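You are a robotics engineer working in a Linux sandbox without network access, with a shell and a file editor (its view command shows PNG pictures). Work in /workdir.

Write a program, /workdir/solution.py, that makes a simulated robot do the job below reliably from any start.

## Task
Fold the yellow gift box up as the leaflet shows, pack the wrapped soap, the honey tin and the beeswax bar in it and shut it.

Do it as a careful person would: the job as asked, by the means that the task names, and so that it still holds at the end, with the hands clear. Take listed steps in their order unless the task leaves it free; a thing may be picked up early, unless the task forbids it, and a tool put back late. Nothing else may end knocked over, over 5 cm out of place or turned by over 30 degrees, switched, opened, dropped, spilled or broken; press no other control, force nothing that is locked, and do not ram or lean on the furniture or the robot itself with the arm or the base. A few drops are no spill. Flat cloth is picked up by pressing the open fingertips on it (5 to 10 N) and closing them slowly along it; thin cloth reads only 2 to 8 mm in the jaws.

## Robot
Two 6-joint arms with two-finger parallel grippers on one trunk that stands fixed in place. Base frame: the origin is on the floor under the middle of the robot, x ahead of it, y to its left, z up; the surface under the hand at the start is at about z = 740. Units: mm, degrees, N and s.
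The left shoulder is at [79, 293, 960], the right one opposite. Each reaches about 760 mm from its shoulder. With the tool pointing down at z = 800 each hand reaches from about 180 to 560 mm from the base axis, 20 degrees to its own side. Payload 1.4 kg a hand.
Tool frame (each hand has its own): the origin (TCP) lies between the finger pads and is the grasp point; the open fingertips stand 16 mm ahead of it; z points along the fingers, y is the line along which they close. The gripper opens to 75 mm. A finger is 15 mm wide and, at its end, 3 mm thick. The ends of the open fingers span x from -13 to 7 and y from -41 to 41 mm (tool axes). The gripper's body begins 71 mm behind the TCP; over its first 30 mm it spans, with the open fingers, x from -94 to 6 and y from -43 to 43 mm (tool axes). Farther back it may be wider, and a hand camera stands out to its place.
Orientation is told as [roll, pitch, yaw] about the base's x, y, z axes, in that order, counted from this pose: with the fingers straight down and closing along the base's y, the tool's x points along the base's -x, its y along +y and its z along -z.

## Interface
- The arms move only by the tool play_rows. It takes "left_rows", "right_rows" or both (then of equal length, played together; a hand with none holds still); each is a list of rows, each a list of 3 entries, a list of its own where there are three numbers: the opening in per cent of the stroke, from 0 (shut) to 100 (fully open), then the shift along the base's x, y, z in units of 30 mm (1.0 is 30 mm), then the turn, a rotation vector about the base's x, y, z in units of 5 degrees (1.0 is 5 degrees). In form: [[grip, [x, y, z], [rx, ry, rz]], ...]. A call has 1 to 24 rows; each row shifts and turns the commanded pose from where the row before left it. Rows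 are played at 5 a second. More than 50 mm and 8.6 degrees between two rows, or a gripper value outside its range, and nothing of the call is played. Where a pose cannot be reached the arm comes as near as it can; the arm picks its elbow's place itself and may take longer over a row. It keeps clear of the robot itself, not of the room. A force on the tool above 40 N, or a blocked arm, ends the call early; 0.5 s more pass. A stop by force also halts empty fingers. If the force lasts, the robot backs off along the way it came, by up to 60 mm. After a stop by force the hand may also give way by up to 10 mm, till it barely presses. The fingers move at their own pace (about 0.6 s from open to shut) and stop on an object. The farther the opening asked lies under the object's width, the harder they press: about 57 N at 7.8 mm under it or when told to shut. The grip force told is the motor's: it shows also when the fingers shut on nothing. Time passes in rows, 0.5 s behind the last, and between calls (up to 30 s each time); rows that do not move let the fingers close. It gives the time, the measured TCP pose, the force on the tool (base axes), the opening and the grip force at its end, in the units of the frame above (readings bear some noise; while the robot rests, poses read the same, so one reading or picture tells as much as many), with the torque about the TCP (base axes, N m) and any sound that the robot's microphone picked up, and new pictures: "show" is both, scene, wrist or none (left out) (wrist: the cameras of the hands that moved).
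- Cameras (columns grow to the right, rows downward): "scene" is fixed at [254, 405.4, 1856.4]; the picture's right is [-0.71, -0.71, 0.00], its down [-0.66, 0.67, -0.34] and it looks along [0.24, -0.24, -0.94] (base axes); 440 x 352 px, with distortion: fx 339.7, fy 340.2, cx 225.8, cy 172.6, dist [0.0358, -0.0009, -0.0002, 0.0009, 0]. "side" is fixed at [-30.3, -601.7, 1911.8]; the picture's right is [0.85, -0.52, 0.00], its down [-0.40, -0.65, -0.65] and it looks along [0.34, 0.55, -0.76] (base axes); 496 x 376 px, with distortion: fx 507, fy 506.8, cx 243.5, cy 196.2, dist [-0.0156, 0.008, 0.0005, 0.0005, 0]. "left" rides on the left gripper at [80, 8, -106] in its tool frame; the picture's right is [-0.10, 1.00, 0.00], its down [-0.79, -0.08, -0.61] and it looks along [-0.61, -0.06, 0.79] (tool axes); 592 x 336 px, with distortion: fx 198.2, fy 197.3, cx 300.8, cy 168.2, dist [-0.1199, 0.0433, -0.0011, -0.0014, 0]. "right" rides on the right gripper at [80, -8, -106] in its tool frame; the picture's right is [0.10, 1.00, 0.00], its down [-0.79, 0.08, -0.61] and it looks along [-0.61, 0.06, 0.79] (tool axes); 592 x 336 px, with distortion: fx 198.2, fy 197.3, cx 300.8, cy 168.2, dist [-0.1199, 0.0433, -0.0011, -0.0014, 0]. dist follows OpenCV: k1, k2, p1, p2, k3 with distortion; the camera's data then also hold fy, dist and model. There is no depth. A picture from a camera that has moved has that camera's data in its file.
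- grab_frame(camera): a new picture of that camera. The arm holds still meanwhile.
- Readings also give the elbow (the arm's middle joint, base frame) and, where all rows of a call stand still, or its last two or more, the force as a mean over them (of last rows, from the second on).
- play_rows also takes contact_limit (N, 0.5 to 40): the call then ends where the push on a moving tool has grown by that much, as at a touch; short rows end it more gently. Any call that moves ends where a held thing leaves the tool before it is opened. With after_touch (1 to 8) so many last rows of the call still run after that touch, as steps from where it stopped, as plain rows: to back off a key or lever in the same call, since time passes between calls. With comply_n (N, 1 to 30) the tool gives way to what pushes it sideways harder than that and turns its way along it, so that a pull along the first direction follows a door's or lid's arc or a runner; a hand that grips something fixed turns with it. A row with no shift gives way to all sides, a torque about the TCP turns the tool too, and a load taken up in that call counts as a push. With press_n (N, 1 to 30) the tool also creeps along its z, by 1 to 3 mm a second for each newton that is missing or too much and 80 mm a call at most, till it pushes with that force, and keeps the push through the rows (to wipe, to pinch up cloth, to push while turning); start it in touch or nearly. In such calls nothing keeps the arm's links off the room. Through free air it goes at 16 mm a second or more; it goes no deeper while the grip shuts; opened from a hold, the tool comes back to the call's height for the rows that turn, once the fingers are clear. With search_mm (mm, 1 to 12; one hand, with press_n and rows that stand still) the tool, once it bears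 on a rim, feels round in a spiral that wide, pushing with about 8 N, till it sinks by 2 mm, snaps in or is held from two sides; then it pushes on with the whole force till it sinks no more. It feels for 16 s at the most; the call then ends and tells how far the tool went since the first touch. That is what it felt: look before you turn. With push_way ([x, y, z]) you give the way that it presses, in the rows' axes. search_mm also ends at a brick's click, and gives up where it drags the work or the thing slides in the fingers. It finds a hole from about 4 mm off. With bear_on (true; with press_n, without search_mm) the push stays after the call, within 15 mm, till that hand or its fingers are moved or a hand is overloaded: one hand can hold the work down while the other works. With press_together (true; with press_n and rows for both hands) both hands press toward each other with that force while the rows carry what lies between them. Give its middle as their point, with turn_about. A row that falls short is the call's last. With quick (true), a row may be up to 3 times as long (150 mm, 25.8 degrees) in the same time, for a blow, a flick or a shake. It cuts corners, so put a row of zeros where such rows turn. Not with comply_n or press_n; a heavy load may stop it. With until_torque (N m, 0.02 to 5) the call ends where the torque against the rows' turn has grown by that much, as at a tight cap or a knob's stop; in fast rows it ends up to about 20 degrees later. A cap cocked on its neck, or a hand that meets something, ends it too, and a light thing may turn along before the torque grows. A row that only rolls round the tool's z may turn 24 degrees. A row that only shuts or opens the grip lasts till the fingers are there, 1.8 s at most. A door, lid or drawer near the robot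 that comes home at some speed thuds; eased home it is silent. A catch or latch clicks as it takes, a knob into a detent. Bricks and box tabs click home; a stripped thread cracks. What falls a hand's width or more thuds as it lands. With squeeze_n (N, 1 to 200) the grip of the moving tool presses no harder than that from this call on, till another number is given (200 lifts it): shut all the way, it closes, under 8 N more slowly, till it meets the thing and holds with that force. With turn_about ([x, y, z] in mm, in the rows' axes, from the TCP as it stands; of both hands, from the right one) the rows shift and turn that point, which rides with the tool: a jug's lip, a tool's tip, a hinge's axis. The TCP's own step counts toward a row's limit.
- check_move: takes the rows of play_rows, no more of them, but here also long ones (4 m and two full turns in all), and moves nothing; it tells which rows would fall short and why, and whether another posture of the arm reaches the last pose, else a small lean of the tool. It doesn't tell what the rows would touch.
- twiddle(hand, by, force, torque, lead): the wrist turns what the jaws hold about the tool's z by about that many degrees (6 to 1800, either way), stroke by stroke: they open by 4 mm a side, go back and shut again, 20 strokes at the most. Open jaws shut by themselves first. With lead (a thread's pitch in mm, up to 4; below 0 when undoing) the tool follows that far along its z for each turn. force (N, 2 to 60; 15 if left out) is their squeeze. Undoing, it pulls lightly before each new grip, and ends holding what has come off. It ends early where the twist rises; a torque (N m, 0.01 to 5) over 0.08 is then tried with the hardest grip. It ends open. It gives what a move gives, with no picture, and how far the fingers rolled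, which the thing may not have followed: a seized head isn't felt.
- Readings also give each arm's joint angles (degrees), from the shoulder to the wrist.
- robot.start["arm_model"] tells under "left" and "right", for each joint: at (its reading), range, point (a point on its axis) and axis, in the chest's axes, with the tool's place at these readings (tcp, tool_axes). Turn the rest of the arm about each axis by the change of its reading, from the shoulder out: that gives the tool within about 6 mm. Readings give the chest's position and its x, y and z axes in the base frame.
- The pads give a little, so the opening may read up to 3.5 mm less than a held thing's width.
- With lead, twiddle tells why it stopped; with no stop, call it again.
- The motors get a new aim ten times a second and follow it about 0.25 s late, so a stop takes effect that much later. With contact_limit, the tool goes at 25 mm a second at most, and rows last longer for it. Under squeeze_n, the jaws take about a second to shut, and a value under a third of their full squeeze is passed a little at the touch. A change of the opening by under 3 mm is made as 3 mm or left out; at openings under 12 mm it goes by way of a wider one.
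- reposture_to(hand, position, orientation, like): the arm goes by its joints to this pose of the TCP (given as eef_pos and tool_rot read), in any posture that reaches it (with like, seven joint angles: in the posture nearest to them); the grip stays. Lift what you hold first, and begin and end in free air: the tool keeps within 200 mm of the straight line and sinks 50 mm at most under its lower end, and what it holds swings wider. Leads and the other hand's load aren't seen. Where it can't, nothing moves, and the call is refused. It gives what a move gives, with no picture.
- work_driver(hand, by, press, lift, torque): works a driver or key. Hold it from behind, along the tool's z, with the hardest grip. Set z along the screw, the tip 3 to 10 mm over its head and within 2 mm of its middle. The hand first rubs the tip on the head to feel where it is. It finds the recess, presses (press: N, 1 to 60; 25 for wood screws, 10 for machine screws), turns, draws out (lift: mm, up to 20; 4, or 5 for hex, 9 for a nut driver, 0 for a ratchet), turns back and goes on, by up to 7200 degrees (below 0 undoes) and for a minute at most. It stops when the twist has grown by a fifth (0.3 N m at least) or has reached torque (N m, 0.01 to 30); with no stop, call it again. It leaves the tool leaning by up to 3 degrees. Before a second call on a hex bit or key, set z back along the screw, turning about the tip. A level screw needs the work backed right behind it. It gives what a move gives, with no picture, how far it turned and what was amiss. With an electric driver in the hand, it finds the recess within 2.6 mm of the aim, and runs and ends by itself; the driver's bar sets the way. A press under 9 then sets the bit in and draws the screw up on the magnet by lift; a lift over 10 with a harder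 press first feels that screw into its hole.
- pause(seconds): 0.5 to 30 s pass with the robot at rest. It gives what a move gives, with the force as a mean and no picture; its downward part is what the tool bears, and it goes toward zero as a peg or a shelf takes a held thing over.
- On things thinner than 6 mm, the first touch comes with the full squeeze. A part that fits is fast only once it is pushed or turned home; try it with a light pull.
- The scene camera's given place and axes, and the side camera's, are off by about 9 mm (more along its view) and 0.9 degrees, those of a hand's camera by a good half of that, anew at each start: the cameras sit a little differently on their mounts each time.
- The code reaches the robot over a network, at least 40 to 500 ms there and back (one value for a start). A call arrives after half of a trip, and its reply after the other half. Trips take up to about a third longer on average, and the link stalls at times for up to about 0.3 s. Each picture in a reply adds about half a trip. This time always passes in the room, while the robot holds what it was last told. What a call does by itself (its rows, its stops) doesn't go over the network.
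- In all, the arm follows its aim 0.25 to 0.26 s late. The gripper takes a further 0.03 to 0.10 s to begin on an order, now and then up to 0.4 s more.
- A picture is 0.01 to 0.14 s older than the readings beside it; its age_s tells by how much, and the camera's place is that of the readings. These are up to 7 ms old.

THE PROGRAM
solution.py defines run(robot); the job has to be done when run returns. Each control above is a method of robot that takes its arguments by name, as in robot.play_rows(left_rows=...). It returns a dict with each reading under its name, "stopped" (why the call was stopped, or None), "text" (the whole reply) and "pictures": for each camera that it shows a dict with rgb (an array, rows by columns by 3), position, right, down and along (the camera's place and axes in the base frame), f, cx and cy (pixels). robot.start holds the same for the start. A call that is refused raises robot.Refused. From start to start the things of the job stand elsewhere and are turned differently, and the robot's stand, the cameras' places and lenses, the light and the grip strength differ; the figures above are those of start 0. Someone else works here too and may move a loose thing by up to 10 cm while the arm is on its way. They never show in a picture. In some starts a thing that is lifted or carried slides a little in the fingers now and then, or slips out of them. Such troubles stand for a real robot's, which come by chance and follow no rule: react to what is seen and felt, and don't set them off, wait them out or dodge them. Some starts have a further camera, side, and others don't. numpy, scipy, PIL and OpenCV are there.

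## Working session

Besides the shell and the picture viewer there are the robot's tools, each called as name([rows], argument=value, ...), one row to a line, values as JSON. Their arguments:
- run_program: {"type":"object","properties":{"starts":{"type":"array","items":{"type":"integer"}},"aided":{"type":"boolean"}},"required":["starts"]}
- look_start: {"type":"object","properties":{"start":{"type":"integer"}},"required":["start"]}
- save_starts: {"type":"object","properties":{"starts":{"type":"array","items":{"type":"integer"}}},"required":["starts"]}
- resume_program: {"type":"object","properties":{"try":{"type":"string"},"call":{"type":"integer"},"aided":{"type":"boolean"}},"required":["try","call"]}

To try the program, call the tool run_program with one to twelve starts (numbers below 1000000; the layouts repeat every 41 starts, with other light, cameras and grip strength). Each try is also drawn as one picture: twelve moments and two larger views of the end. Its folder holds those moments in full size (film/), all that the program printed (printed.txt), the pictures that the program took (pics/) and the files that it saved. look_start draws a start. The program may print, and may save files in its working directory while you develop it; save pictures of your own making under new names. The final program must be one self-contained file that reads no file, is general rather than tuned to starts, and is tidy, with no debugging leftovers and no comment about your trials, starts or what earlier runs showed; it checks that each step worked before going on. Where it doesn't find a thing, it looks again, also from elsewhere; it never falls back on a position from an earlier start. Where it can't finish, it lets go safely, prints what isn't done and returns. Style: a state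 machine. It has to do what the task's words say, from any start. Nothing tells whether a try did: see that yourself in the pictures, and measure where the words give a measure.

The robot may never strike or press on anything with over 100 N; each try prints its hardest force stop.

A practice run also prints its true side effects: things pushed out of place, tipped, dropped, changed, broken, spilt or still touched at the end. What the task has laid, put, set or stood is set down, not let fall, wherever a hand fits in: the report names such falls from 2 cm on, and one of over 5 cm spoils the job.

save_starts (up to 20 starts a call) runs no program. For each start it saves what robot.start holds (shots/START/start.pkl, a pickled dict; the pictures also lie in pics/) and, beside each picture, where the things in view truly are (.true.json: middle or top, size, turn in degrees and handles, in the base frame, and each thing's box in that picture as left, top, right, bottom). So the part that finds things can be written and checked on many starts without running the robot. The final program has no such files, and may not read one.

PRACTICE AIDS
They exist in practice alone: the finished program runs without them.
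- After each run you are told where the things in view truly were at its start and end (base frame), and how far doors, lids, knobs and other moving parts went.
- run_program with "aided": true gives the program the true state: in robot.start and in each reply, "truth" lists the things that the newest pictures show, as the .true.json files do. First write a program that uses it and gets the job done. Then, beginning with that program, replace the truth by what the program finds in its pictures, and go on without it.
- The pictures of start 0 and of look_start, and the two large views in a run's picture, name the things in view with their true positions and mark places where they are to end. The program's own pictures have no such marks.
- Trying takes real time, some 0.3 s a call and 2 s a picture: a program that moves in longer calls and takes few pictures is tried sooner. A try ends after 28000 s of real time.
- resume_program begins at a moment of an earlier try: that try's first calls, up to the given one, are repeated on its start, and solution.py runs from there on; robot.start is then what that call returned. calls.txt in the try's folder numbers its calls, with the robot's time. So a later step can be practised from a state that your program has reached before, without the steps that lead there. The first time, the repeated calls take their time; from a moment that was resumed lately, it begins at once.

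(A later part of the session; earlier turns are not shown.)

run_program(starts=[45,47,50,62,65,68,72,73,74,75,76,77], aided=true)

```text
start 45: the program ran to its end; ended at 644 s after 450 calls; force stops 0; side effects: none; picture: runs/065_start45/film.png
truly, at the start (base frame, mm): yellow gift box middle [368.0, 257.0, 741.0], turned -105.0 degrees; wrapped soap middle [428.0, -196.0, 756.0], turned 136.0 degrees; yellow gift box inside top [372.0, 256.0, 743.0], turned -105.0 degrees; honey tin middle [546.0, -62.0, 757.0], turned 139.0 degrees; beeswax bar middle [486.0, -130.0, 756.0], turned 143.0 degrees; yellow gift box back wall middle [454.0, 234.0, 741.0], turned to -0.0 degrees (shut 90.0, open 0.0); yellow gift box front wall middle [284.0, 280.0, 741.0], turned to 0.0 degrees (shut 90.0, open 0.0); yellow gift box left outer wall middle [401.0, 378.0, 741.0], turned to -0.0 degrees (shut 90.0, open 0.0); yellow gift box right outer wall middle [336.0, 137.0, 741.0], turned to -0.0 degrees (shut 90.0, open 0.0); yellow gift box left back ear middle [480.0, 339.0, 741.0], turned to 0.0 degrees (shut 90.0, open 0.0); yellow gift box left front ear middle [313.0, 384.0, 741.0], turned to -0.0 degrees (shut 90.0, open 0.0); yellow gift box right back ear middle [424.0, 131.0, 741.0], turned to 0.0 degrees (shut 90.0, open 0.0); yellow gift box right front ear middle [257.0, 176.0, 741.0], turned to -0.0 degrees (shut 90.0, open 0.0); yellow gift box left wall top middle [412.0, 416.0, 741.0], turned to 0.0 degrees (shut 90.0, open 0.0); yellow gift box right wall top middle [325.0, 98.0, 741.0], turned to 0.0 degrees (shut 90.0, open 0.0); yellow gift box lid middle [537.0, 212.0, 741.0], turned to -0.0 degrees (shut 90.0, open 0.0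)
truly, at the end (base frame, mm): yellow gift box inside top [560.0, 130.0, 743.0], turned -41.0 degrees; goods board middle [486.0, -130.0, 744.0], turned 139.0 degrees; yellow gift box left wall top middle [493.0, 183.0, 815.0], turned to 81.4 degrees (shut 90.0, open 0.0)
truly, parts that move: yellow gift box back wall turns from 90 (shut) to 0 (open) degrees: -0 at the start, -0.6 to 91.1 on the way, 91 at the end; yellow gift box front wall turns from 90 (shut) to 0 (open) degrees: 0 at the start, 0 to 147.3 on the way, 89.3 at the end; yellow gift box left outer wall turns from 90 (shut) to 0 (open) degrees: -0 at the start, -0 to 90.3 on the way, 89.7 at the end; yellow gift box right outer wall turns from 90 (shut) to 0 (open) degrees: -0 at the start, -0 to 90.3 on the way, 89.7 at the end; yellow gift box left back ear turns from 90 (shut) to 0 (open) degrees: 0 at the start, 0 to 125.7 on the way, 89.5 at the end; yellow gift box left front ear turns from 90 (shut) to 0 (open) degrees: -0 at the start, -27.9 to 140.1 on the way, 89.5 at the end; yellow gift box right back ear turns from 90 (shut) to 0 (open) degrees: 0 at the start, 0 to 127.5 on the way, 89.5 at the end; yellow gift box right front ear turns from 90 (shut) to 0 (open) degrees: -0 at the start, -27.9 to 138.2 on the way, 89.5 at the end
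The box is folded, packed and shut.
t 644 in DONE

start 47: the program ran to its end; ended at 672 s after 480 calls; force stops 0; side effects: none; picture: runs/065_start47/film.png
truly, at the start (base frame, mm): yellow gift box middle [388.0, 292.0, 741.0], turned -101.0 degrees; wrapped soap middle [449.0, -232.0, 756.0], turned 124.0 degrees; yellow gift box inside top [392.0, 292.0, 743.0], turned -101.0 degrees; honey tin middle [590.0, -124.0, 757.0], turned 127.0 degrees; beeswax bar middle [519.0, -179.0, 756.0], turned 131.0 degrees; yellow gift box right front ear middle [282.0, 204.0, 741.0], turned to -0.0 degrees (shut 90.0, open 0.0); yellow gift box right wall top middle [355.0, 131.0, 741.0], turned to 0.0 degrees (shut 90.0, open 0.0); yellow gift box right outer wall middle [363.0, 170.0, 741.0], turned to -0.0 degrees (shut 90.0, open 0.0); yellow gift box right inner wall middle [347.0, 93.0, 741.0], turned to 0.0 degrees (shut 90.0, open 0.0); yellow gift box right back ear middle [451.0, 170.0, 741.0], turned to 0.0 degrees (shut 90.0, open 0.0); yellow gift box front wall middle [302.0, 310.0, 741.0], turned to 0.0 degrees (shut 90.0, open 0.0); yellow gift box back wall middle [474.0, 275.0, 741.0], turned to -0.0 degrees (shut 90.0, open 0.0); yellow gift box right lid wing middle [537.0, 156.0, 741.0], turned to 0.0 degrees (shut 90.0, open 0.0); yellow gift box left front ear middle [325.0, 415.0, 741.0], turned to -0.0 degrees (shut 90.0, open 0.0); yellow gift box lid middle [559.0, 258.0, 741.0], turned to -0.0 degrees (shut 90.0, open 0.0); yellow gift box left outer wall middle [413.0, 415.0, 741.0], turned to -0.0 degrees (shut 90.0, open 0.0)
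truly, at the end (base frame, mm): yellow gift box inside top [466.0, 32.0, 743.0], turned -52.0 degrees; goods board middle [519.0, -179.0, 744.0], turned 127.0 degrees
truly, parts that move: yellow gift box right front ear turns from 90 (shut) to 0 (open) degrees: -0 at the start, -43.2 to 138.1 on the way, 89.5 at the end; yellow gift box right wall top turns from 90 (shut) to 0 (open) degrees: 0 at the start, 0 to 91.5 on the way, 81.8 at the end; yellow gift box right outer wall turns from 90 (shut) to 0 (open) degrees: -0 at the start, -0 to 90.3 on the way, 89.7 at the end; yellow gift box right inner wall turns from 90 (shut) to 0 (open) degrees: 0 at the start, 0 to 109.9 on the way, 97.6 at the end; yellow gift box right back ear turns from 90 (shut) to 0 (open) degrees: 0 at the start, 0 to 125.7 on the way, 89.5 at the end; yellow gift box front wall turns from 90 (shut) to 0 (open) degrees: 0 at the start, 0 to 151 on the way, 89.3 at the end; yellow gift box back wall turns from 90 (shut) to 0 (open) degrees: -0 at the start, -0.6 to 91.1 on the way, 91 at the end; yellow gift box right lid wing turns from 90 (shut) to 0 (open) degrees: 0 at the start, -1.2 to 163.4 on the way, 94.7 at the end
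The box is folded, packed and shut.
t 672 in DONE

start 50: the program ran to its end; ended at 709 s after 485 calls; force stops 0; side effects: none; picture: runs/065_start50/film.png
truly, at the start (base frame, mm): yellow gift box middle [295.0, 354.0, 741.0], turned -98.0 degrees; wrapped soap middle [406.0, -63.0, 756.0], turned -74.0 degrees; yellow gift box inside top [299.0, 353.0, 743.0], turned -98.0 degrees; honey tin middle [237.0, -119.0, 757.0], turned -71.0 degrees; beeswax bar middle [322.0, -91.0, 756.0], turned -67.0 degrees; goods board middle [322.0, -91.0, 744.0], turned -71.0 degrees; yellow gift box right inner wall middle [267.0, 152.0, 741.0], turned to 0.0 degrees (shut 90.0, open 0.0); yellow gift box front wall middle [209.0, 366.0, 741.0], turned to 0.0 degrees (shut 90.0, open 0.0); yellow gift box right outer wall middle [278.0, 230.0, 741.0], turned to -0.0 degrees (shut 90.0, open 0.0); yellow gift box right front ear middle [195.0, 259.0, 741.0], turned to -0.0 degrees (shut 90.0, open 0.0); yellow gift box right wall top middle [273.0, 190.0, 741.0], turned to 0.0 degrees (shut 90.0, open 0.0); yellow gift box back wall middle [383.0, 342.0, 741.0], turned to -0.0 degrees (shut 90.0, open 0.0); yellow gift box right back ear middle [366.0, 235.0, 741.0], turned to 0.0 degrees (shut 90.0, open 0.0); yellow gift box left front ear middle [225.0, 472.0, 741.0], turned to -0.0 degrees (shut 90.0, open 0.0); yellow gift box left outer wall middle [313.0, 478.0, 741.0], turned to -0.0 degrees (shut 90.0, open 0.0); yellow gift box left back ear middle [396.0, 448.0, 741.0], turned to 0.0 degrees (shut 90.0, open 0.0)
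truly, at the end (base frame, mm): yellow gift box inside top [542.0, 162.0, 743.0], turned -42.0 degrees; goods board middle [322.0, -91.0, 744.0], turned -71.0 degrees; yellow gift box left wall top middle [476.0, 216.0, 815.0], turned to 83.0 degrees (shut 90.0, open 0.0); yellow gift box left outer wall middle [474.0, 218.0, 778.0], turned to 89.7 degrees (shut 90.0, open 0.0); yellow gift box left inner wall middle [479.0, 213.0, 780.0], turned to 96.3 degrees (shut 90.0, open 0.0); yellow gift box left lid wing middle [486.0, 210.0, 786.0], turned to 95.2 degrees (shut 90.0, open 0.0)
truly, parts that move: yellow gift box right inner wall turns from 90 (shut) to 0 (open) degrees: 0 at the start, -0.7 to 110.5 on the way, 101.1 at the end; yellow gift box front wall turns from 90 (shut) to 0 (open) degrees: 0 at the start, 0 to 147.5 on the way, 89.3 at the end; yellow gift box right outer wall turns from 90 (shut) to 0 (open) degrees: -0 at the start, -0 to 90.3 on the way, 89.7 at the end; yellow gift box right front ear turns from 90 (shut) to 0 (open) degrees: -0 at the start, -28.6 to 142.2 on the way, 89.5 at the end; yellow gift box right wall top turns from 90 (shut) to 0 (open) degrees: 0 at the start, -0.2 to 89.9 on the way, 78.2 at the end; yellow gift box back wall turns from 90 (shut) to 0 (open) degrees: -0 at the start, -0.5 to 91.1 on the way, 91 at the end; yellow gift box right back ear turns from 90 (shut) to 0 (open) degrees: 0 at the start, 0 to 125.1 on the way, 89.5 at the end; yellow gift box left front ear turns from 90 (shut) to 0 (open) degrees: -0 at the start, -28.6 to 140.6 on the way, 89.5 at the end
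Trouble in packing: the left fingers are 0.0 mm apart, not 49 to 60
The box is folded, packed and shut.
t 709 in DONE

start 62: the program ran to its end; ended at 749 s after 418 calls; force stops 0; side effects: none; picture: runs/065_start62/film.png
truly, at the start (base frame, mm): yellow gift box middle [475.0, 221.0, 741.0], turned -94.0 degrees; wrapped soap middle [771.0, -145.0, 756.0], turned -71.0 degrees; yellow gift box inside top [479.0, 221.0, 743.0], turned -94.0 degrees; honey tin middle [605.0, -210.0, 757.0], turned -68.0 degrees; beeswax bar middle [689.0, -177.0, 756.0], turned -64.0 degrees; yellow gift box right front ear middle [382.0, 119.0, 741.0], turned to -0.0 degrees (shut 90.0, open 0.0); yellow gift box front wall middle [388.0, 226.0, 741.0], turned to 0.0 degrees (shut 90.0, open 0.0); yellow gift box right outer wall middle [467.0, 96.0, 741.0], turned to -0.0 degrees (shut 90.0, open 0.0); yellow gift box right wall top middle [465.0, 56.0, 741.0], turned to 0.0 degrees (shut 90.0, open 0.0); yellow gift box right inner wall middle [462.0, 18.0, 741.0], turned to 0.0 degrees (shut 90.0, open 0.0); yellow gift box left front ear middle [395.0, 334.0, 741.0], turned to -0.0 degrees (shut 90.0, open 0.0); yellow gift box right back ear middle [555.0, 108.0, 741.0], turned to 0.0 degrees (shut 90.0, open 0.0); yellow gift box left outer wall middle [483.0, 346.0, 741.0], turned to -0.0 degrees (shut 90.0, open 0.0); yellow gift box back wall middle [563.0, 216.0, 741.0], turned to -0.0 degrees (shut 90.0, open 0.0); yellow gift box left wall top middle [485.0, 386.0, 741.0], turned to 0.0 degrees (shut 90.0, open 0.0); yellow gift box left back ear middle [568.0, 323.0, 741.0], turned to 0.0 degrees (shut 90.0, open 0.0)
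truly, at the end (base frame, mm): yellow gift box middle [460.0, 81.0, 741.0], turned -79.0 degrees; wrapped soap middle [655.0, -108.0, 772.0], turned -95.0 degrees; yellow gift box inside top [464.0, 82.0, 743.0], turned -79.0 degrees; honey tin middle [560.0, -193.0, 757.0], turned -65.0 degrees; beeswax bar middle [460.0, 109.0, 751.0], turned 9.0 degrees; yellow gift box left lid wing middle [497.0, 194.0, 863.0], turned to 1.2 degrees (shut 90.0, open 0.0); yellow gift box left wall top middle [444.0, 165.0, 815.0], turned to 82.7 degrees (shut 90.0, open 0.0)
truly, parts that move: yellow gift box right front ear turns from 90 (shut) to 0 (open) degrees: -0 at the start, -29.5 to 138.1 on the way, 89.5 at the end; yellow gift box front wall turns from 90 (shut) to 0 (open) degrees: 0 at the start, 0 to 147.7 on the way, 89.2 at the end; yellow gift box right outer wall turns from 90 (shut) to 0 (open) degrees: -0 at the start, -0 to 90.3 on the way, 89.7 at the end; yellow gift box right wall top turns from 90 (shut) to 0 (open) degrees: 0 at the start, 0 to 90.4 on the way, 80.4 at the end; yellow gift box right inner wall turns from 90 (shut) to 0 (open) degrees: 0 at the start, 0 to 110.3 on the way, 98.9 at the end; yellow gift box left front ear turns from 90 (shut) to 0 (open) degrees: -0 at the start, -29.5 to 139.8 on the way, 89.5 at the end; yellow gift box right back ear turns from 90 (shut) to 0 (open) degrees: 0 at the start, 0 to 125.6 on the way, 89.5 at the end; yellow gift box left outer wall turns from 90 (shut) to 0 (open) degrees: -0 at the start, -0 to 90.3 on the way, 89.7 at the end
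Trouble in packing: the wrapped soap is not to be seen
Trouble in packing: the wrapped soap is not to be seen
Not done: packing (wrapped soap) keeps failing. Side walls latched: 2 of 2. Goods not packed: wrapped soap, honey tin. Lid at -4 of 90 degrees.
t 748 in PACK wrapped soap

start 65: the program ran to its end; ended at 760 s after 488 calls; force stops 0; side effects: none; picture: runs/065_start65/film.png
truly, at the start (base frame, mm): yellow gift box middle [387.0, 228.0, 741.0], turned -84.0 degrees; wrapped soap middle [456.0, -317.0, 756.0], turned 178.0 degrees; yellow gift box inside top [391.0, 228.0, 743.0], turned -84.0 degrees; honey tin middle [454.0, -139.0, 757.0], turned -179.0 degrees; beeswax bar middle [455.0, -229.0, 756.0], turned -175.0 degrees; yellow gift box right front ear middle [312.0, 112.0, 741.0], turned to -0.0 degrees (shut 90.0, open 0.0); yellow gift box right outer wall middle [400.0, 103.0, 741.0], turned to -0.0 degrees (shut 90.0, open 0.0); yellow gift box front wall middle [300.0, 219.0, 741.0], turned to 0.0 degrees (shut 90.0, open 0.0); yellow gift box right wall top middle [404.0, 64.0, 741.0], turned to 0.0 degrees (shut 90.0, open 0.0); yellow gift box right back ear middle [484.0, 129.0, 741.0], turned to 0.0 degrees (shut 90.0, open 0.0); yellow gift box back wall middle [475.0, 236.0, 741.0], turned to -0.0 degrees (shut 90.0, open 0.0); yellow gift box right inner wall middle [407.0, 25.0, 741.0], turned to 0.0 degrees (shut 90.0, open 0.0); yellow gift box left front ear middle [291.0, 326.0, 741.0], turned to -0.0 degrees (shut 90.0, open 0.0); yellow gift box left outer wall middle [375.0, 352.0, 741.0], turned to -0.0 degrees (shut 90.0, open 0.0); yellow gift box left back ear middle [463.0, 343.0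, 741.0], turned to 0.0 degrees (shut 90.0, open 0.0); yellow gift box right lid wing middle [570.0, 141.0, 741.0], turned to 0.0 degrees (shut 90.0, open 0.0)
truly, at the end (base frame, mm): yellow gift box inside top [546.0, 131.0, 743.0], turned -41.0 degrees; goods board middle [455.0, -229.0, 744.0], turned -179.0 degrees; yellow gift box left wall top middle [479.0, 184.0, 815.0], turned to 82.0 degrees (shut 90.0, open 0.0)
truly, parts that move: yellow gift box right front ear turns from 90 (shut) to 0 (open) degrees: -0 at the start, -32.6 to 144.6 on the way, 89.5 at the end; yellow gift box right outer wall turns from 90 (shut) to 0 (open) degrees: -0 at the start, -0.3 to 90.3 on the way, 89.7 at the end; yellow gift box front wall turns from 90 (shut) to 0 (open) degrees: 0 at the start, 0 to 148.3 on the way, 89.3 at the end; yellow gift box right wall top turns from 90 (shut) to 0 (open) degrees: 0 at the start, 0 to 97.8 on the way, 81 at the end; yellow gift box right back ear turns from 90 (shut) to 0 (open) degrees: 0 at the start, 0 to 127.1 on the way, 89.5 at the end; yellow gift box back wall turns from 90 (shut) to 0 (open) degrees: -0 at the start, -0.5 to 91.1 on the way, 91 at the end; yellow gift box right inner wall turns from 90 (shut) to 0 (open) degrees: 0 at the start, 0 to 111.2 on the way, 98.4 at the end; yellow gift box left front ear turns from 90 (shut) to 0 (open) degrees: -0 at the start, -32.6 to 142.3 on the way, 89.5 at the end
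The box is folded, packed and shut.
t 760 in DONE

start 68: the program ran to its end; ended at 755 s after 509 calls; force stops 0; side effects: none; picture: runs/065_start68/film.png
truly, at the start (base frame, mm): yellow gift box middle [375.0, 217.0, 741.0], turned -93.0 degrees; wrapped soap middle [522.0, -208.0, 756.0], turned -119.0 degrees; yellow gift box inside top [379.0, 217.0, 743.0], turned -93.0 degrees; honey tin middle [363.0, -129.0, 757.0], turned -116.0 degrees; beeswax bar middle [443.0, -169.0, 756.0], turned -112.0 degrees; yellow gift box right front ear middle [282.0, 115.0, 741.0], turned to -0.0 degrees (shut 90.0, open 0.0); goods board middle [443.0, -169.0, 744.0], turned -116.0 degrees; yellow gift box right inner wall middle [363.0, 14.0, 741.0], turned to 0.0 degrees (shut 90.0, open 0.0); yellow gift box front wall middle [287.0, 222.0, 741.0], turned to 0.0 degrees (shut 90.0, open 0.0); yellow gift box right outer wall middle [367.0, 92.0, 741.0], turned to -0.0 degrees (shut 90.0, open 0.0); yellow gift box right wall top middle [365.0, 52.0, 741.0], turned to 0.0 degrees (shut 90.0, open 0.0); yellow gift box right back ear middle [455.0, 104.0, 741.0], turned to 0.0 degrees (shut 90.0, open 0.0); yellow gift box back wall middle [463.0, 212.0, 741.0], turned to -0.0 degrees (shut 90.0, open 0.0); yellow gift box left front ear middle [295.0, 330.0, 741.0], turned to -0.0 degrees (shut 90.0, open 0.0); yellow gift box left outer wall middle [383.0, 342.0, 741.0], turned to -0.0 degrees (shut 90.0, open 0.0); yellow gift box left back ear middle [468.0, 319.0, 741.0], turned to 0.0 degrees (shut 90.0, open 0.0)
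truly, at the end (base frame, mm): yellow gift box inside top [503.0, 87.0, 743.0], turned -41.0 degrees; goods board middle [443.0, -169.0, 744.0], turned -116.0 degrees; yellow gift box left wall top middle [436.0, 140.0, 815.0], turned to 83.3 degrees (shut 90.0, open 0.0)
truly, parts that move: yellow gift box right front ear turns from 90 (shut) to 0 (open) degrees: -0 at the start, -33.6 to 141.6 on the way, 89.5 at the end; yellow gift box right inner wall turns from 90 (shut) to 0 (open) degrees: 0 at the start, -0.9 to 111 on the way, 97.9 at the end; yellow gift box front wall turns from 90 (shut) to 0 (open) degrees: 0 at the start, 0 to 148.6 on the way, 89.3 at the end; yellow gift box right outer wall turns from 90 (shut) to 0 (open) degrees: -0 at the start, -0 to 90.3 on the way, 89.7 at the end; yellow gift box right wall top turns from 90 (shut) to 0 (open) degrees: 0 at the start, -0.6 to 93.4 on the way, 81.4 at the end; yellow gift box right back ear turns from 90 (shut) to 0 (open) degrees: 0 at the start, 0 to 128.2 on the way, 89.4 at the end; yellow gift box back wall turns from 90 (shut) to 0 (open) degrees: -0 at the start, -0.5 to 91.1 on the way, 91 at the end; yellow gift box left front ear turns from 90 (shut) to 0 (open) degrees: -0 at the start, -33.6 to 145.4 on the way, 89.5 at the end
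Trouble in creasing the front wall: the left fingers are 55.3 mm apart, not 60 to 72
Trouble in withdrawing: the left hand cannot reach that far
The box is folded, packed and shut.
t 754 in DONE

start 72: the program ran to its end; ended at 628 s after 436 calls; force stops 0; side effects: none; picture: runs/065_start72/film.png
truly, at the start (base frame, mm): yellow gift box middle [436.0, 206.0, 741.0], turned -83.0 degrees; wrapped soap middle [526.0, -299.0, 756.0], turned 159.0 degrees; yellow gift box inside top [440.0, 207.0, 743.0], turned -83.0 degrees; honey tin middle [581.0, -129.0, 757.0], turned 162.0 degrees; beeswax bar middle [553.0, -215.0, 756.0], turned 166.0 degrees; yellow gift box right front ear middle [364.0, 88.0, 741.0], turned to -0.0 degrees (shut 90.0, open 0.0); yellow gift box front wall middle [349.0, 195.0, 741.0], turned to 0.0 degrees (shut 90.0, open 0.0); yellow gift box right outer wall middle [452.0, 82.0, 741.0], turned to -0.0 degrees (shut 90.0, open 0.0); yellow gift box right wall top middle [458.0, 43.0, 741.0], turned to 0.0 degrees (shut 90.0, open 0.0); yellow gift box right inner wall middle [463.0, 4.0, 741.0], turned to 0.0 degrees (shut 90.0, open 0.0); yellow gift box left front ear middle [336.0, 302.0, 741.0], turned to -0.0 degrees (shut 90.0, open 0.0); yellow gift box right back ear middle [536.0, 111.0, 741.0], turned to 0.0 degrees (shut 90.0, open 0.0); yellow gift box back wall middle [523.0, 218.0, 741.0], turned to -0.0 degrees (shut 90.0, open 0.0); yellow gift box left outer wall middle [420.0, 330.0, 741.0], turned to -0.0 degrees (shut 90.0, open 0.0); yellow gift box left wall top middle [415.0, 370.0, 741.0], turned to 0.0 degrees (shut 90.0, open 0.0); yellow gift box left back ear middle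 [508.0, 324.0, 741.0], turned to 0.0 degrees (shut 90.0, open 0.0)
truly, at the end (base frame, mm): yellow gift box inside top [540.0, 108.0, 743.0], turned -41.0 degrees
truly, parts that move: yellow gift box right front ear turns from 90 (shut) to 0 (open) degrees: -0 at the start, -44.6 to 136.6 on the way, 89.5 at the end; yellow gift box front wall turns from 90 (shut) to 0 (open) degrees: 0 at the start, 0 to 151.4 on the way, 89.3 at the end; yellow gift box right outer wall turns from 90 (shut) to 0 (open) degrees: -0 at the start, -0 to 90.3 on the way, 89.7 at the end; yellow gift box right wall top turns from 90 (shut) to 0 (open) degrees: 0 at the start, 0 to 94 on the way, 81 at the end; yellow gift box right inner wall turns from 90 (shut) to 0 (open) degrees: 0 at the start, -0.3 to 111.1 on the way, 98.3 at the end; yellow gift box left front ear turns from 90 (shut) to 0 (open) degrees: -0 at the start, -44.6 to 141.1 on the way, 89.5 at the end; yellow gift box right back ear turns from 90 (shut) to 0 (open) degrees: 0 at the start, 0 to 124.7 on the way, 89.5 at the end; yellow gift box back wall turns from 90 (shut) to 0 (open) degrees: -0 at the start, -0.7 to 91.1 on the way, 91 at the end
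The box is folded, packed and shut.
t 628 in DONE

start 73: the program ran to its end; ended at 855 s after 441 calls; force stops 0; side effects: none; picture: runs/065_start73/film.png
truly, at the start (base frame, mm): yellow gift box middle [341.0, 86.0, 741.0], turned -62.0 degrees; wrapped soap middle [499.0, -263.0, 756.0], turned -75.0 degrees; yellow gift box inside top [345.0, 88.0, 743.0], turned -62.0 degrees; honey tin middle [329.0, -316.0, 757.0], turned -72.0 degrees; beeswax bar middle [415.0, -289.0, 756.0], turned -68.0 degrees; goods board middle [415.0, -289.0, 744.0], turned -72.0 degrees; yellow gift box front wall middle [264.0, 45.0, 741.0], turned to 0.0 degrees (shut 90.0, open 0.0); yellow gift box right front ear middle [316.0, -50.0, 741.0], turned to -0.0 degrees (shut 90.0, open 0.0); yellow gift box left front ear middle [214.0, 140.0, 741.0], turned to -0.0 degrees (shut 90.0, open 0.0); yellow gift box right inner wall middle [438.0, -93.0, 741.0], turned to 0.0 degrees (shut 90.0, open 0.0); yellow gift box right outer wall middle [401.0, -23.0, 741.0], turned to -0.0 degrees (shut 90.0, open 0.0); yellow gift box left outer wall middle [282.0, 196.0, 741.0], turned to -0.0 degrees (shut 90.0, open 0.0); yellow gift box right wall top middle [420.0, -59.0, 741.0], turned to 0.0 degrees (shut 90.0, open 0.0); yellow gift box back wall middle [419.0, 128.0, 741.0], turned to -0.0 degrees (shut 90.0, open 0.0); yellow gift box left wall top middle [263.0, 231.0, 741.0], turned to 0.0 degrees (shut 90.0, open 0.0); yellow gift box right back ear middle [468.0, 33.0, 741.0], turned to 0.0 degrees (shut 90.0, open 0.0)
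truly, at the end (base frame, mm): yellow gift box inside top [525.0, 87.0, 743.0], turned -43.0 degrees; goods board middle [415.0, -289.0, 744.0], turned -72.0 degrees
truly, parts that move: yellow gift box front wall turns from 90 (shut) to 0 (open) degrees: 0 at the start, 0 to 147.6 on the way, 89.3 at the end; yellow gift box right front ear turns from 90 (shut) to 0 (open) degrees: -0 at the start, -29.4 to 143.1 on the way, 89.5 at the end; yellow gift box left front ear turns from 90 (shut) to 0 (open) degrees: -0 at the start, -29.4 to 140.4 on the way, 89.5 at the end; yellow gift box right inner wall turns from 90 (shut) to 0 (open) degrees: 0 at the start, -0.4 to 111.2 on the way, 99.3 at the end; yellow gift box right outer wall turns from 90 (shut) to 0 (open) degrees: -0 at the start, -0 to 90.3 on the way, 89.7 at the end; yellow gift box left outer wall turns from 90 (shut) to 0 (open) degrees: -0 at the start, -0 to 90.3 on the way, 89.7 at the end; yellow gift box right wall top turns from 90 (shut) to 0 (open) degrees: 0 at the start, -0.3 to 90.7 on the way, 80.1 at the end; yellow gift box back wall turns from 90 (shut) to 0 (open) degrees: -0 at the start, -0.9 to 91.1 on the way, 91 at the end
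The box is folded, packed and shut.
t 854 in DONE

start 74: the program ran to its end; ended at 787 s after 508 calls; force stops 0; side effects: none; picture: runs/065_start74/film.png
truly, at the start (base frame, mm): yellow gift box middle [426.0, 292.0, 741.0], turned -84.0 degrees; wrapped soap middle [438.0, -168.0, 756.0], turned 130.0 degrees; yellow gift box inside top [430.0, 292.0, 743.0], turned -84.0 degrees; honey tin middle [568.0, -47.0, 757.0], turned 133.0 degrees; beeswax bar middle [503.0, -108.0, 756.0], turned 137.0 degrees; yellow gift box right front ear middle [351.0, 176.0, 741.0], turned to -0.0 degrees (shut 90.0, open 0.0); yellow gift box front wall middle [339.0, 283.0, 741.0], turned to 0.0 degrees (shut 90.0, open 0.0); yellow gift box right outer wall middle [439.0, 167.0, 741.0], turned to -0.0 degrees (shut 90.0, open 0.0); yellow gift box right wall top middle [443.0, 128.0, 741.0], turned to 0.0 degrees (shut 90.0, open 0.0); yellow gift box right inner wall middle [446.0, 89.0, 741.0], turned to 0.0 degrees (shut 90.0, open 0.0); yellow gift box left front ear middle [329.0, 390.0, 741.0], turned to -0.0 degrees (shut 90.0, open 0.0); yellow gift box right back ear middle [523.0, 193.0, 741.0], turned to 0.0 degrees (shut 90.0, open 0.0); yellow gift box back wall middle [514.0, 300.0, 741.0], turned to -0.0 degrees (shut 90.0, open 0.0); yellow gift box left outer wall middle [414.0, 416.0, 741.0], turned to -0.0 degrees (shut 90.0, open 0.0); yellow gift box left wall top middle [410.0, 456.0, 741.0], turned to 0.0 degrees (shut 90.0, open 0.0); yellow gift box left back ear middle [501.0, 407.0, 741.0], turned to 0.0 degrees (shut 90.0, open 0.0)
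truly, at the end (base frame, mm): yellow gift box inside top [502.0, 174.0, 743.0], turned -31.0 degrees; yellow gift box left wall top middle [426.0, 214.0, 815.0], turned to 81.3 degrees (shut 90.0, open 0.0); yellow gift box left outer wall middle [424.0, 215.0, 778.0], turned to 89.7 degrees (shut 90.0, open 0.0); yellow gift box left inner wall middle [430.0, 212.0, 780.0], turned to 98.1 degrees (shut 90.0, open 0.0)
truly, parts that move: yellow gift box right front ear turns from 90 (shut) to 0 (open) degrees: -0 at the start, -59.2 to 137.5 on the way, 89.5 at the end; yellow gift box front wall turns from 90 (shut) to 0 (open) degrees: 0 at the start, 0 to 155.5 on the way, 89.3 at the end; yellow gift box right outer wall turns from 90 (shut) to 0 (open) degrees: -0 at the start, -0 to 90.3 on the way, 89.7 at the end; yellow gift box right wall top turns from 90 (shut) to 0 (open) degrees: 0 at the start, 0 to 93.1 on the way, 81.6 at the end; yellow gift box right inner wall turns from 90 (shut) to 0 (open) degrees: 0 at the start, 0 to 109.1 on the way, 97.7 at the end; yellow gift box left front ear turns from 90 (shut) to 0 (open) degrees: -0 at the start, -59.2 to 142 on the way, 89.5 at the end; yellow gift box right back ear turns from 90 (shut) to 0 (open) degrees: 0 at the start, 0 to 126 on the way, 89.5 at the end; yellow gift box back wall turns from 90 (shut) to 0 (open) degrees: -0 at the start, -0.8 to 91.1 on the way, 91 at the end
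Trouble in raising the front wall: a move was cut short: stopped in row 11 (right hand): the arm was blocked; the commanded pose is now the measured one
The box is folded, packed and shut.
t 787 in DONE

start 75: the program ran to its end; ended at 731 s after 496 calls; force stops 0; side effects: none; picture: runs/065_start75/film.png
truly, at the start (base frame, mm): yellow gift box middle [362.0, 209.0, 741.0], turned -87.0 degrees; wrapped soap middle [397.0, -109.0, 756.0], turned -19.0 degrees; yellow gift box inside top [366.0, 209.0, 743.0], turned -87.0 degrees; honey tin middle [348.0, -281.0, 757.0], turned -16.0 degrees; beeswax bar middle [373.0, -194.0, 756.0], turned -12.0 degrees; goods board middle [373.0, -194.0, 744.0], turned -16.0 degrees; yellow gift box right front ear middle [281.0, 97.0, 741.0], turned to -0.0 degrees (shut 90.0, open 0.0); yellow gift box right outer wall middle [369.0, 84.0, 741.0], turned to -0.0 degrees (shut 90.0, open 0.0); yellow gift box front wall middle [274.0, 204.0, 741.0], turned to 0.0 degrees (shut 90.0, open 0.0); yellow gift box right wall top middle [371.0, 44.0, 741.0], turned to 0.0 degrees (shut 90.0, open 0.0); yellow gift box right inner wall middle [373.0, 6.0, 741.0], turned to 0.0 degrees (shut 90.0, open 0.0); yellow gift box right back ear middle [454.0, 106.0, 741.0], turned to 0.0 degrees (shut 90.0, open 0.0); yellow gift box back wall middle [450.0, 214.0, 741.0], turned to -0.0 degrees (shut 90.0, open 0.0); yellow gift box left front ear middle [269.0, 312.0, 741.0], turned to -0.0 degrees (shut 90.0, open 0.0); yellow gift box left outer wall middle [355.0, 334.0, 741.0], turned to -0.0 degrees (shut 90.0, open 0.0); yellow gift box right lid wing middle [541.0, 115.0, 741.0], turned to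 0.0 degrees (shut 90.0, open 0.0)
truly, at the end (base frame, mm): yellow gift box middle [520.0, 134.0, 741.0], turned -41.0 degrees; yellow gift box inside top [522.0, 137.0, 743.0], turned -41.0 degrees; goods board middle [373.0, -194.0, 744.0], turned -16.0 degrees; yellow gift box left wall top middle [456.0, 190.0, 815.0], turned to 84.3 degrees (shut 90.0, open 0.0); yellow gift box left outer wall middle [453.0, 193.0, 778.0], turned to 89.7 degrees (shut 90.0, open 0.0); yellow gift box left inner wall middle [459.0, 188.0, 780.0], turned to 95.1 degrees (shut 90.0, open 0.0)
truly, parts that move: yellow gift box right front ear turns from 90 (shut) to 0 (open) degrees: -0 at the start, -45.3 to 139.6 on the way, 89.5 at the end; yellow gift box right outer wall turns from 90 (shut) to 0 (open) degrees: -0 at the start, -0 to 90.3 on the way, 89.6 at the end; yellow gift box front wall turns from 90 (shut) to 0 (open) degrees: 0 at the start, 0 to 151.6 on the way, 89.3 at the end; yellow gift box right wall top turns from 90 (shut) to 0 (open) degrees: 0 at the start, 0 to 95.2 on the way, 84.5 at the end; yellow gift box right inner wall turns from 90 (shut) to 0 (open) degrees: 0 at the start, 0 to 109.8 on the way, 94.9 at the end; yellow gift box right back ear turns from 90 (shut) to 0 (open) degrees: 0 at the start, 0 to 125.2 on the way, 89.5 at the end; yellow gift box back wall turns from 90 (shut) to 0 (open) degrees: -0 at the start, -0.5 to 91.1 on the way, 91 at the end; yellow gift box left front ear turns from 90 (shut) to 0 (open) degrees: -0 at the start, -45.3 to 139.9 on the way, 89.5 at the end
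The box is folded, packed and shut.
t 730 in DONE

start 76: the program ran to its end; ended at 768 s after 446 calls; force stops 0; side effects: none; picture: runs/065_start76/film.png
truly, at the start (base frame, mm): yellow gift box middle [325.0, 305.0, 741.0], turned -110.0 degrees; wrapped soap middle [284.0, -37.0, 756.0], turned 78.0 degrees; yellow gift box inside top [329.0, 303.0, 743.0], turned -110.0 degrees; honey tin middle [459.0, -66.0, 757.0], turned 81.0 degrees; beeswax bar middle [370.0, -51.0, 756.0], turned 85.0 degrees; yellow gift box front wall middle [243.0, 335.0, 741.0], turned to 0.0 degrees (shut 90.0, open 0.0); yellow gift box right front ear middle [208.0, 233.0, 741.0], turned to -0.0 degrees (shut 90.0, open 0.0); yellow gift box right outer wall middle [283.0, 187.0, 741.0], turned to -0.0 degrees (shut 90.0, open 0.0); yellow gift box right wall top middle [270.0, 150.0, 741.0], turned to 0.0 degrees (shut 90.0, open 0.0); yellow gift box back wall middle [408.0, 275.0, 741.0], turned to -0.0 degrees (shut 90.0, open 0.0); yellow gift box left front ear middle [281.0, 436.0, 741.0], turned to -0.0 degrees (shut 90.0, open 0.0); yellow gift box right back ear middle [370.0, 174.0, 741.0], turned to 0.0 degrees (shut 90.0, open 0.0); yellow gift box left outer wall middle [368.0, 422.0, 741.0], turned to -0.0 degrees (shut 90.0, open 0.0); yellow gift box right inner wall middle [256.0, 113.0, 741.0], turned to 0.0 degrees (shut 90.0, open 0.0); yellow gift box left back ear middle [443.0, 377.0, 741.0], turned to 0.0 degrees (shut 90.0, open 0.0); yellow gift box left wall top middle [381.0, 460.0, 741.0], turned to 0.0 degrees (shut 90.0, open 0.0)
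truly, at the end (base frame, mm): yellow gift box inside top [541.0, 132.0, 743.0], turned -41.0 degrees; yellow gift box left wall top middle [474.0, 185.0, 815.0], turned to 81.9 degrees (shut 90.0, open 0.0)
truly, parts that move: yellow gift box front wall turns from 90 (shut) to 0 (open) degrees: 0 at the start, 0 to 146.4 on the way, 89.3 at the end; yellow gift box right front ear turns from 90 (shut) to 0 (open) degrees: -0 at the start, -26.9 to 141 on the way, 89.5 at the end; yellow gift box right outer wall turns from 90 (shut) to 0 (open) degrees: -0 at the start, -0 to 90.3 on the way, 89.7 at the end; yellow gift box right wall top turns from 90 (shut) to 0 (open) degrees: 0 at the start, 0 to 94.8 on the way, 81.1 at the end; yellow gift box back wall turns from 90 (shut) to 0 (open) degrees: -0 at the start, -0.5 to 91.1 on the way, 91 at the end; yellow gift box left front ear turns from 90 (shut) to 0 (open) degrees: -0 at the start, -26.9 to 139.3 on the way, 89.5 at the end; yellow gift box right back ear turns from 90 (shut) to 0 (open) degrees: 0 at the start, 0 to 124.7 on the way, 89.5 at the end; yellow gift box left outer wall turns from 90 (shut) to 0 (open) degrees: -0 at the start, -0 to 90.3 on the way, 89.7 at the end
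The box is folded, packed and shut.
t 767 in DONE

start 77: the program ran to its end; ended at 714 s after 471 calls; force stops 0; side effects: none; picture: runs/065_start77/film.png
truly, at the start (base frame, mm): yellow gift box middle [339.0, 215.0, 741.0], turned -87.0 degrees; wrapped soap middle [316.0, -189.0, 756.0], turned 112.0 degrees; yellow gift box inside top [343.0, 215.0, 743.0], turned -87.0 degrees; honey tin middle [477.0, -113.0, 757.0], turned 115.0 degrees; beeswax bar middle [395.0, -151.0, 756.0], turned 119.0 degrees; yellow gift box back wall middle [427.0, 219.0, 741.0], turned to -0.0 degrees (shut 90.0, open 0.0); goods board middle [395.0, -151.0, 744.0], turned 115.0 degrees; yellow gift box front wall middle [252.0, 210.0, 741.0], turned to 0.0 degrees (shut 90.0, open 0.0); yellow gift box left back ear middle [421.0, 326.0, 741.0], turned to 0.0 degrees (shut 90.0, open 0.0); yellow gift box right back ear middle [431.0, 111.0, 741.0], turned to 0.0 degrees (shut 90.0, open 0.0); yellow gift box left outer wall middle [333.0, 339.0, 741.0], turned to -0.0 degrees (shut 90.0, open 0.0); yellow gift box right outer wall middle [345.0, 90.0, 741.0], turned to -0.0 degrees (shut 90.0, open 0.0); yellow gift box lid middle [514.0, 223.0, 741.0], turned to -0.0 degrees (shut 90.0, open 0.0); yellow gift box right inner wall middle [349.0, 11.0, 741.0], turned to 0.0 degrees (shut 90.0, open 0.0); yellow gift box left front ear middle [248.0, 318.0, 741.0], turned to -0.0 degrees (shut 90.0, open 0.0); yellow gift box right front ear middle [258.0, 103.0, 741.0], turned to -0.0 degrees (shut 90.0, open 0.0)
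truly, at the end (base frame, mm): yellow gift box inside top [569.0, 129.0, 743.0], turned -41.0 degrees; goods board middle [395.0, -151.0, 744.0], turned 115.0 degrees
truly, parts that move: yellow gift box back wall turns from 90 (shut) to 0 (open) degrees: -0 at the start, -1.3 to 91.1 on the way, 91 at the end; yellow gift box front wall turns from 90 (shut) to 0 (open) degrees: 0 at the start, 0 to 146.2 on the way, 89.3 at the end; yellow gift box left back ear turns from 90 (shut) to 0 (open) degrees: 0 at the start, 0 to 126.6 on the way, 89.5 at the end; yellow gift box right back ear turns from 90 (shut) to 0 (open) degrees: 0 at the start, 0 to 129.9 on the way, 89.5 at the end; yellow gift box left outer wall turns from 90 (shut) to 0 (open) degrees: -0 at the start, -0 to 90.3 on the way, 89.6 at the end; yellow gift box right outer wall turns from 90 (shut) to 0 (open) degrees: -0 at the start, -0.1 to 90.3 on the way, 89.7 at the end; yellow gift box lid turns from 90 (shut) to 0 (open) degrees: -0 at the start, -33.8 to 91.5 on the way, 91.4 at the end; yellow gift box right inner wall turns from 90 (shut) to 0 (open) degrees: 0 at the start, -0.7 to 112.4 on the way, 101.7 at the end
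The box is folded, packed and shut.
t 713 in DONE
```

```bash
cd /workdir; ls; ls runs | tail -30
```

```text
__pycache__
all.sh
b.sh
body.py
body2.py
body3.py
build.py
c30.py
cal1.pkl
cal1.py
cal2.pkl
cal2.py
cal3.py
d1.py
d10.py
d11.py
d12.py
d13.py
d14.py
d15.py
d16.py
d17.py
d18.py
d19.py
d2.py
d20.py
d21.py
d22.py
d23.py
d24.py
d25.py
d3.py
d4.py
d5.py
d6.py
d7.py
d8.py
d9.py
dev.py
devtest.py
dry.py
dump0.py
e1.py
e10.py
e11.py
e12.py
e13.py
e14.py
e15.py
e16.py
e17.py
e18.py
e19.py
e2.py
e20.py
e21.py
e22.py
e23.py
e24.py
e25.py
e26.py
e27.py
e28.py
e3.py
e4.py
e5.py
e6.py
e7.py
e8.py
e9.py
ed.py
fing.pkl
fing.py
fr.py
g1.py
geo0.py
gv.py
handview.py
kin.py
lay.py
leaf.py
mk.sh
mkres.py
mont.py
o1.py
o2.py
o3.py
o4.py
o5.py
o6.py
o7.py
o8.py
outl.py
outl2.py
pics
reach.py
rec.py
runs
shots
slot.py
solution.py
src
src_058
src_061
src_062
src_065
start0
stiff.py
stub.py
sw.py
t1.py
t2.py
t3.py
t4.py
tp.py
tri.py
tv.py
v
v1.py
x1.py
xbox.py
xcal.py
xlib.py
xlib2.py
xops.py
xvec.py
061_start37
061_start38
061_start5
061_start7
062_start45
062_start47
062_start50
062_start51
062_start55
062_start56
062_start58
062_start59
062_start60
062_start61
062_start63
062_start64
063_start63
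064_start63
065_start45
065_start47
065_start50
065_start62
065_start65
065_start68
065_start72
065_start73
065_start74
065_start75
065_start76
065_start77
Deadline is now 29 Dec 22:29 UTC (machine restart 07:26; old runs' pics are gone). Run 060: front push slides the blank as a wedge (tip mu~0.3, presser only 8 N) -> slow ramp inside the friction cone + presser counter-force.
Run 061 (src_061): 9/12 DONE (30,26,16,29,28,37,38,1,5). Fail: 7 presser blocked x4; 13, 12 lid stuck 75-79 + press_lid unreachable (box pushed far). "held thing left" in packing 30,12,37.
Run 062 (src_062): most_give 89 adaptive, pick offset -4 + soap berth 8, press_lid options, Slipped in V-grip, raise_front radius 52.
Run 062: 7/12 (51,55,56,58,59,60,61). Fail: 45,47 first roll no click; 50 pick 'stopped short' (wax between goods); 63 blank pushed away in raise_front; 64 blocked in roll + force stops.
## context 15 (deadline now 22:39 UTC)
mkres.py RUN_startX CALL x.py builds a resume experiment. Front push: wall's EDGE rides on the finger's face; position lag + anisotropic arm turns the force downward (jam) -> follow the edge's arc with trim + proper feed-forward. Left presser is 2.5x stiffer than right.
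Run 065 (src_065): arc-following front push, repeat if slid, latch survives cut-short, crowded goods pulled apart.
```

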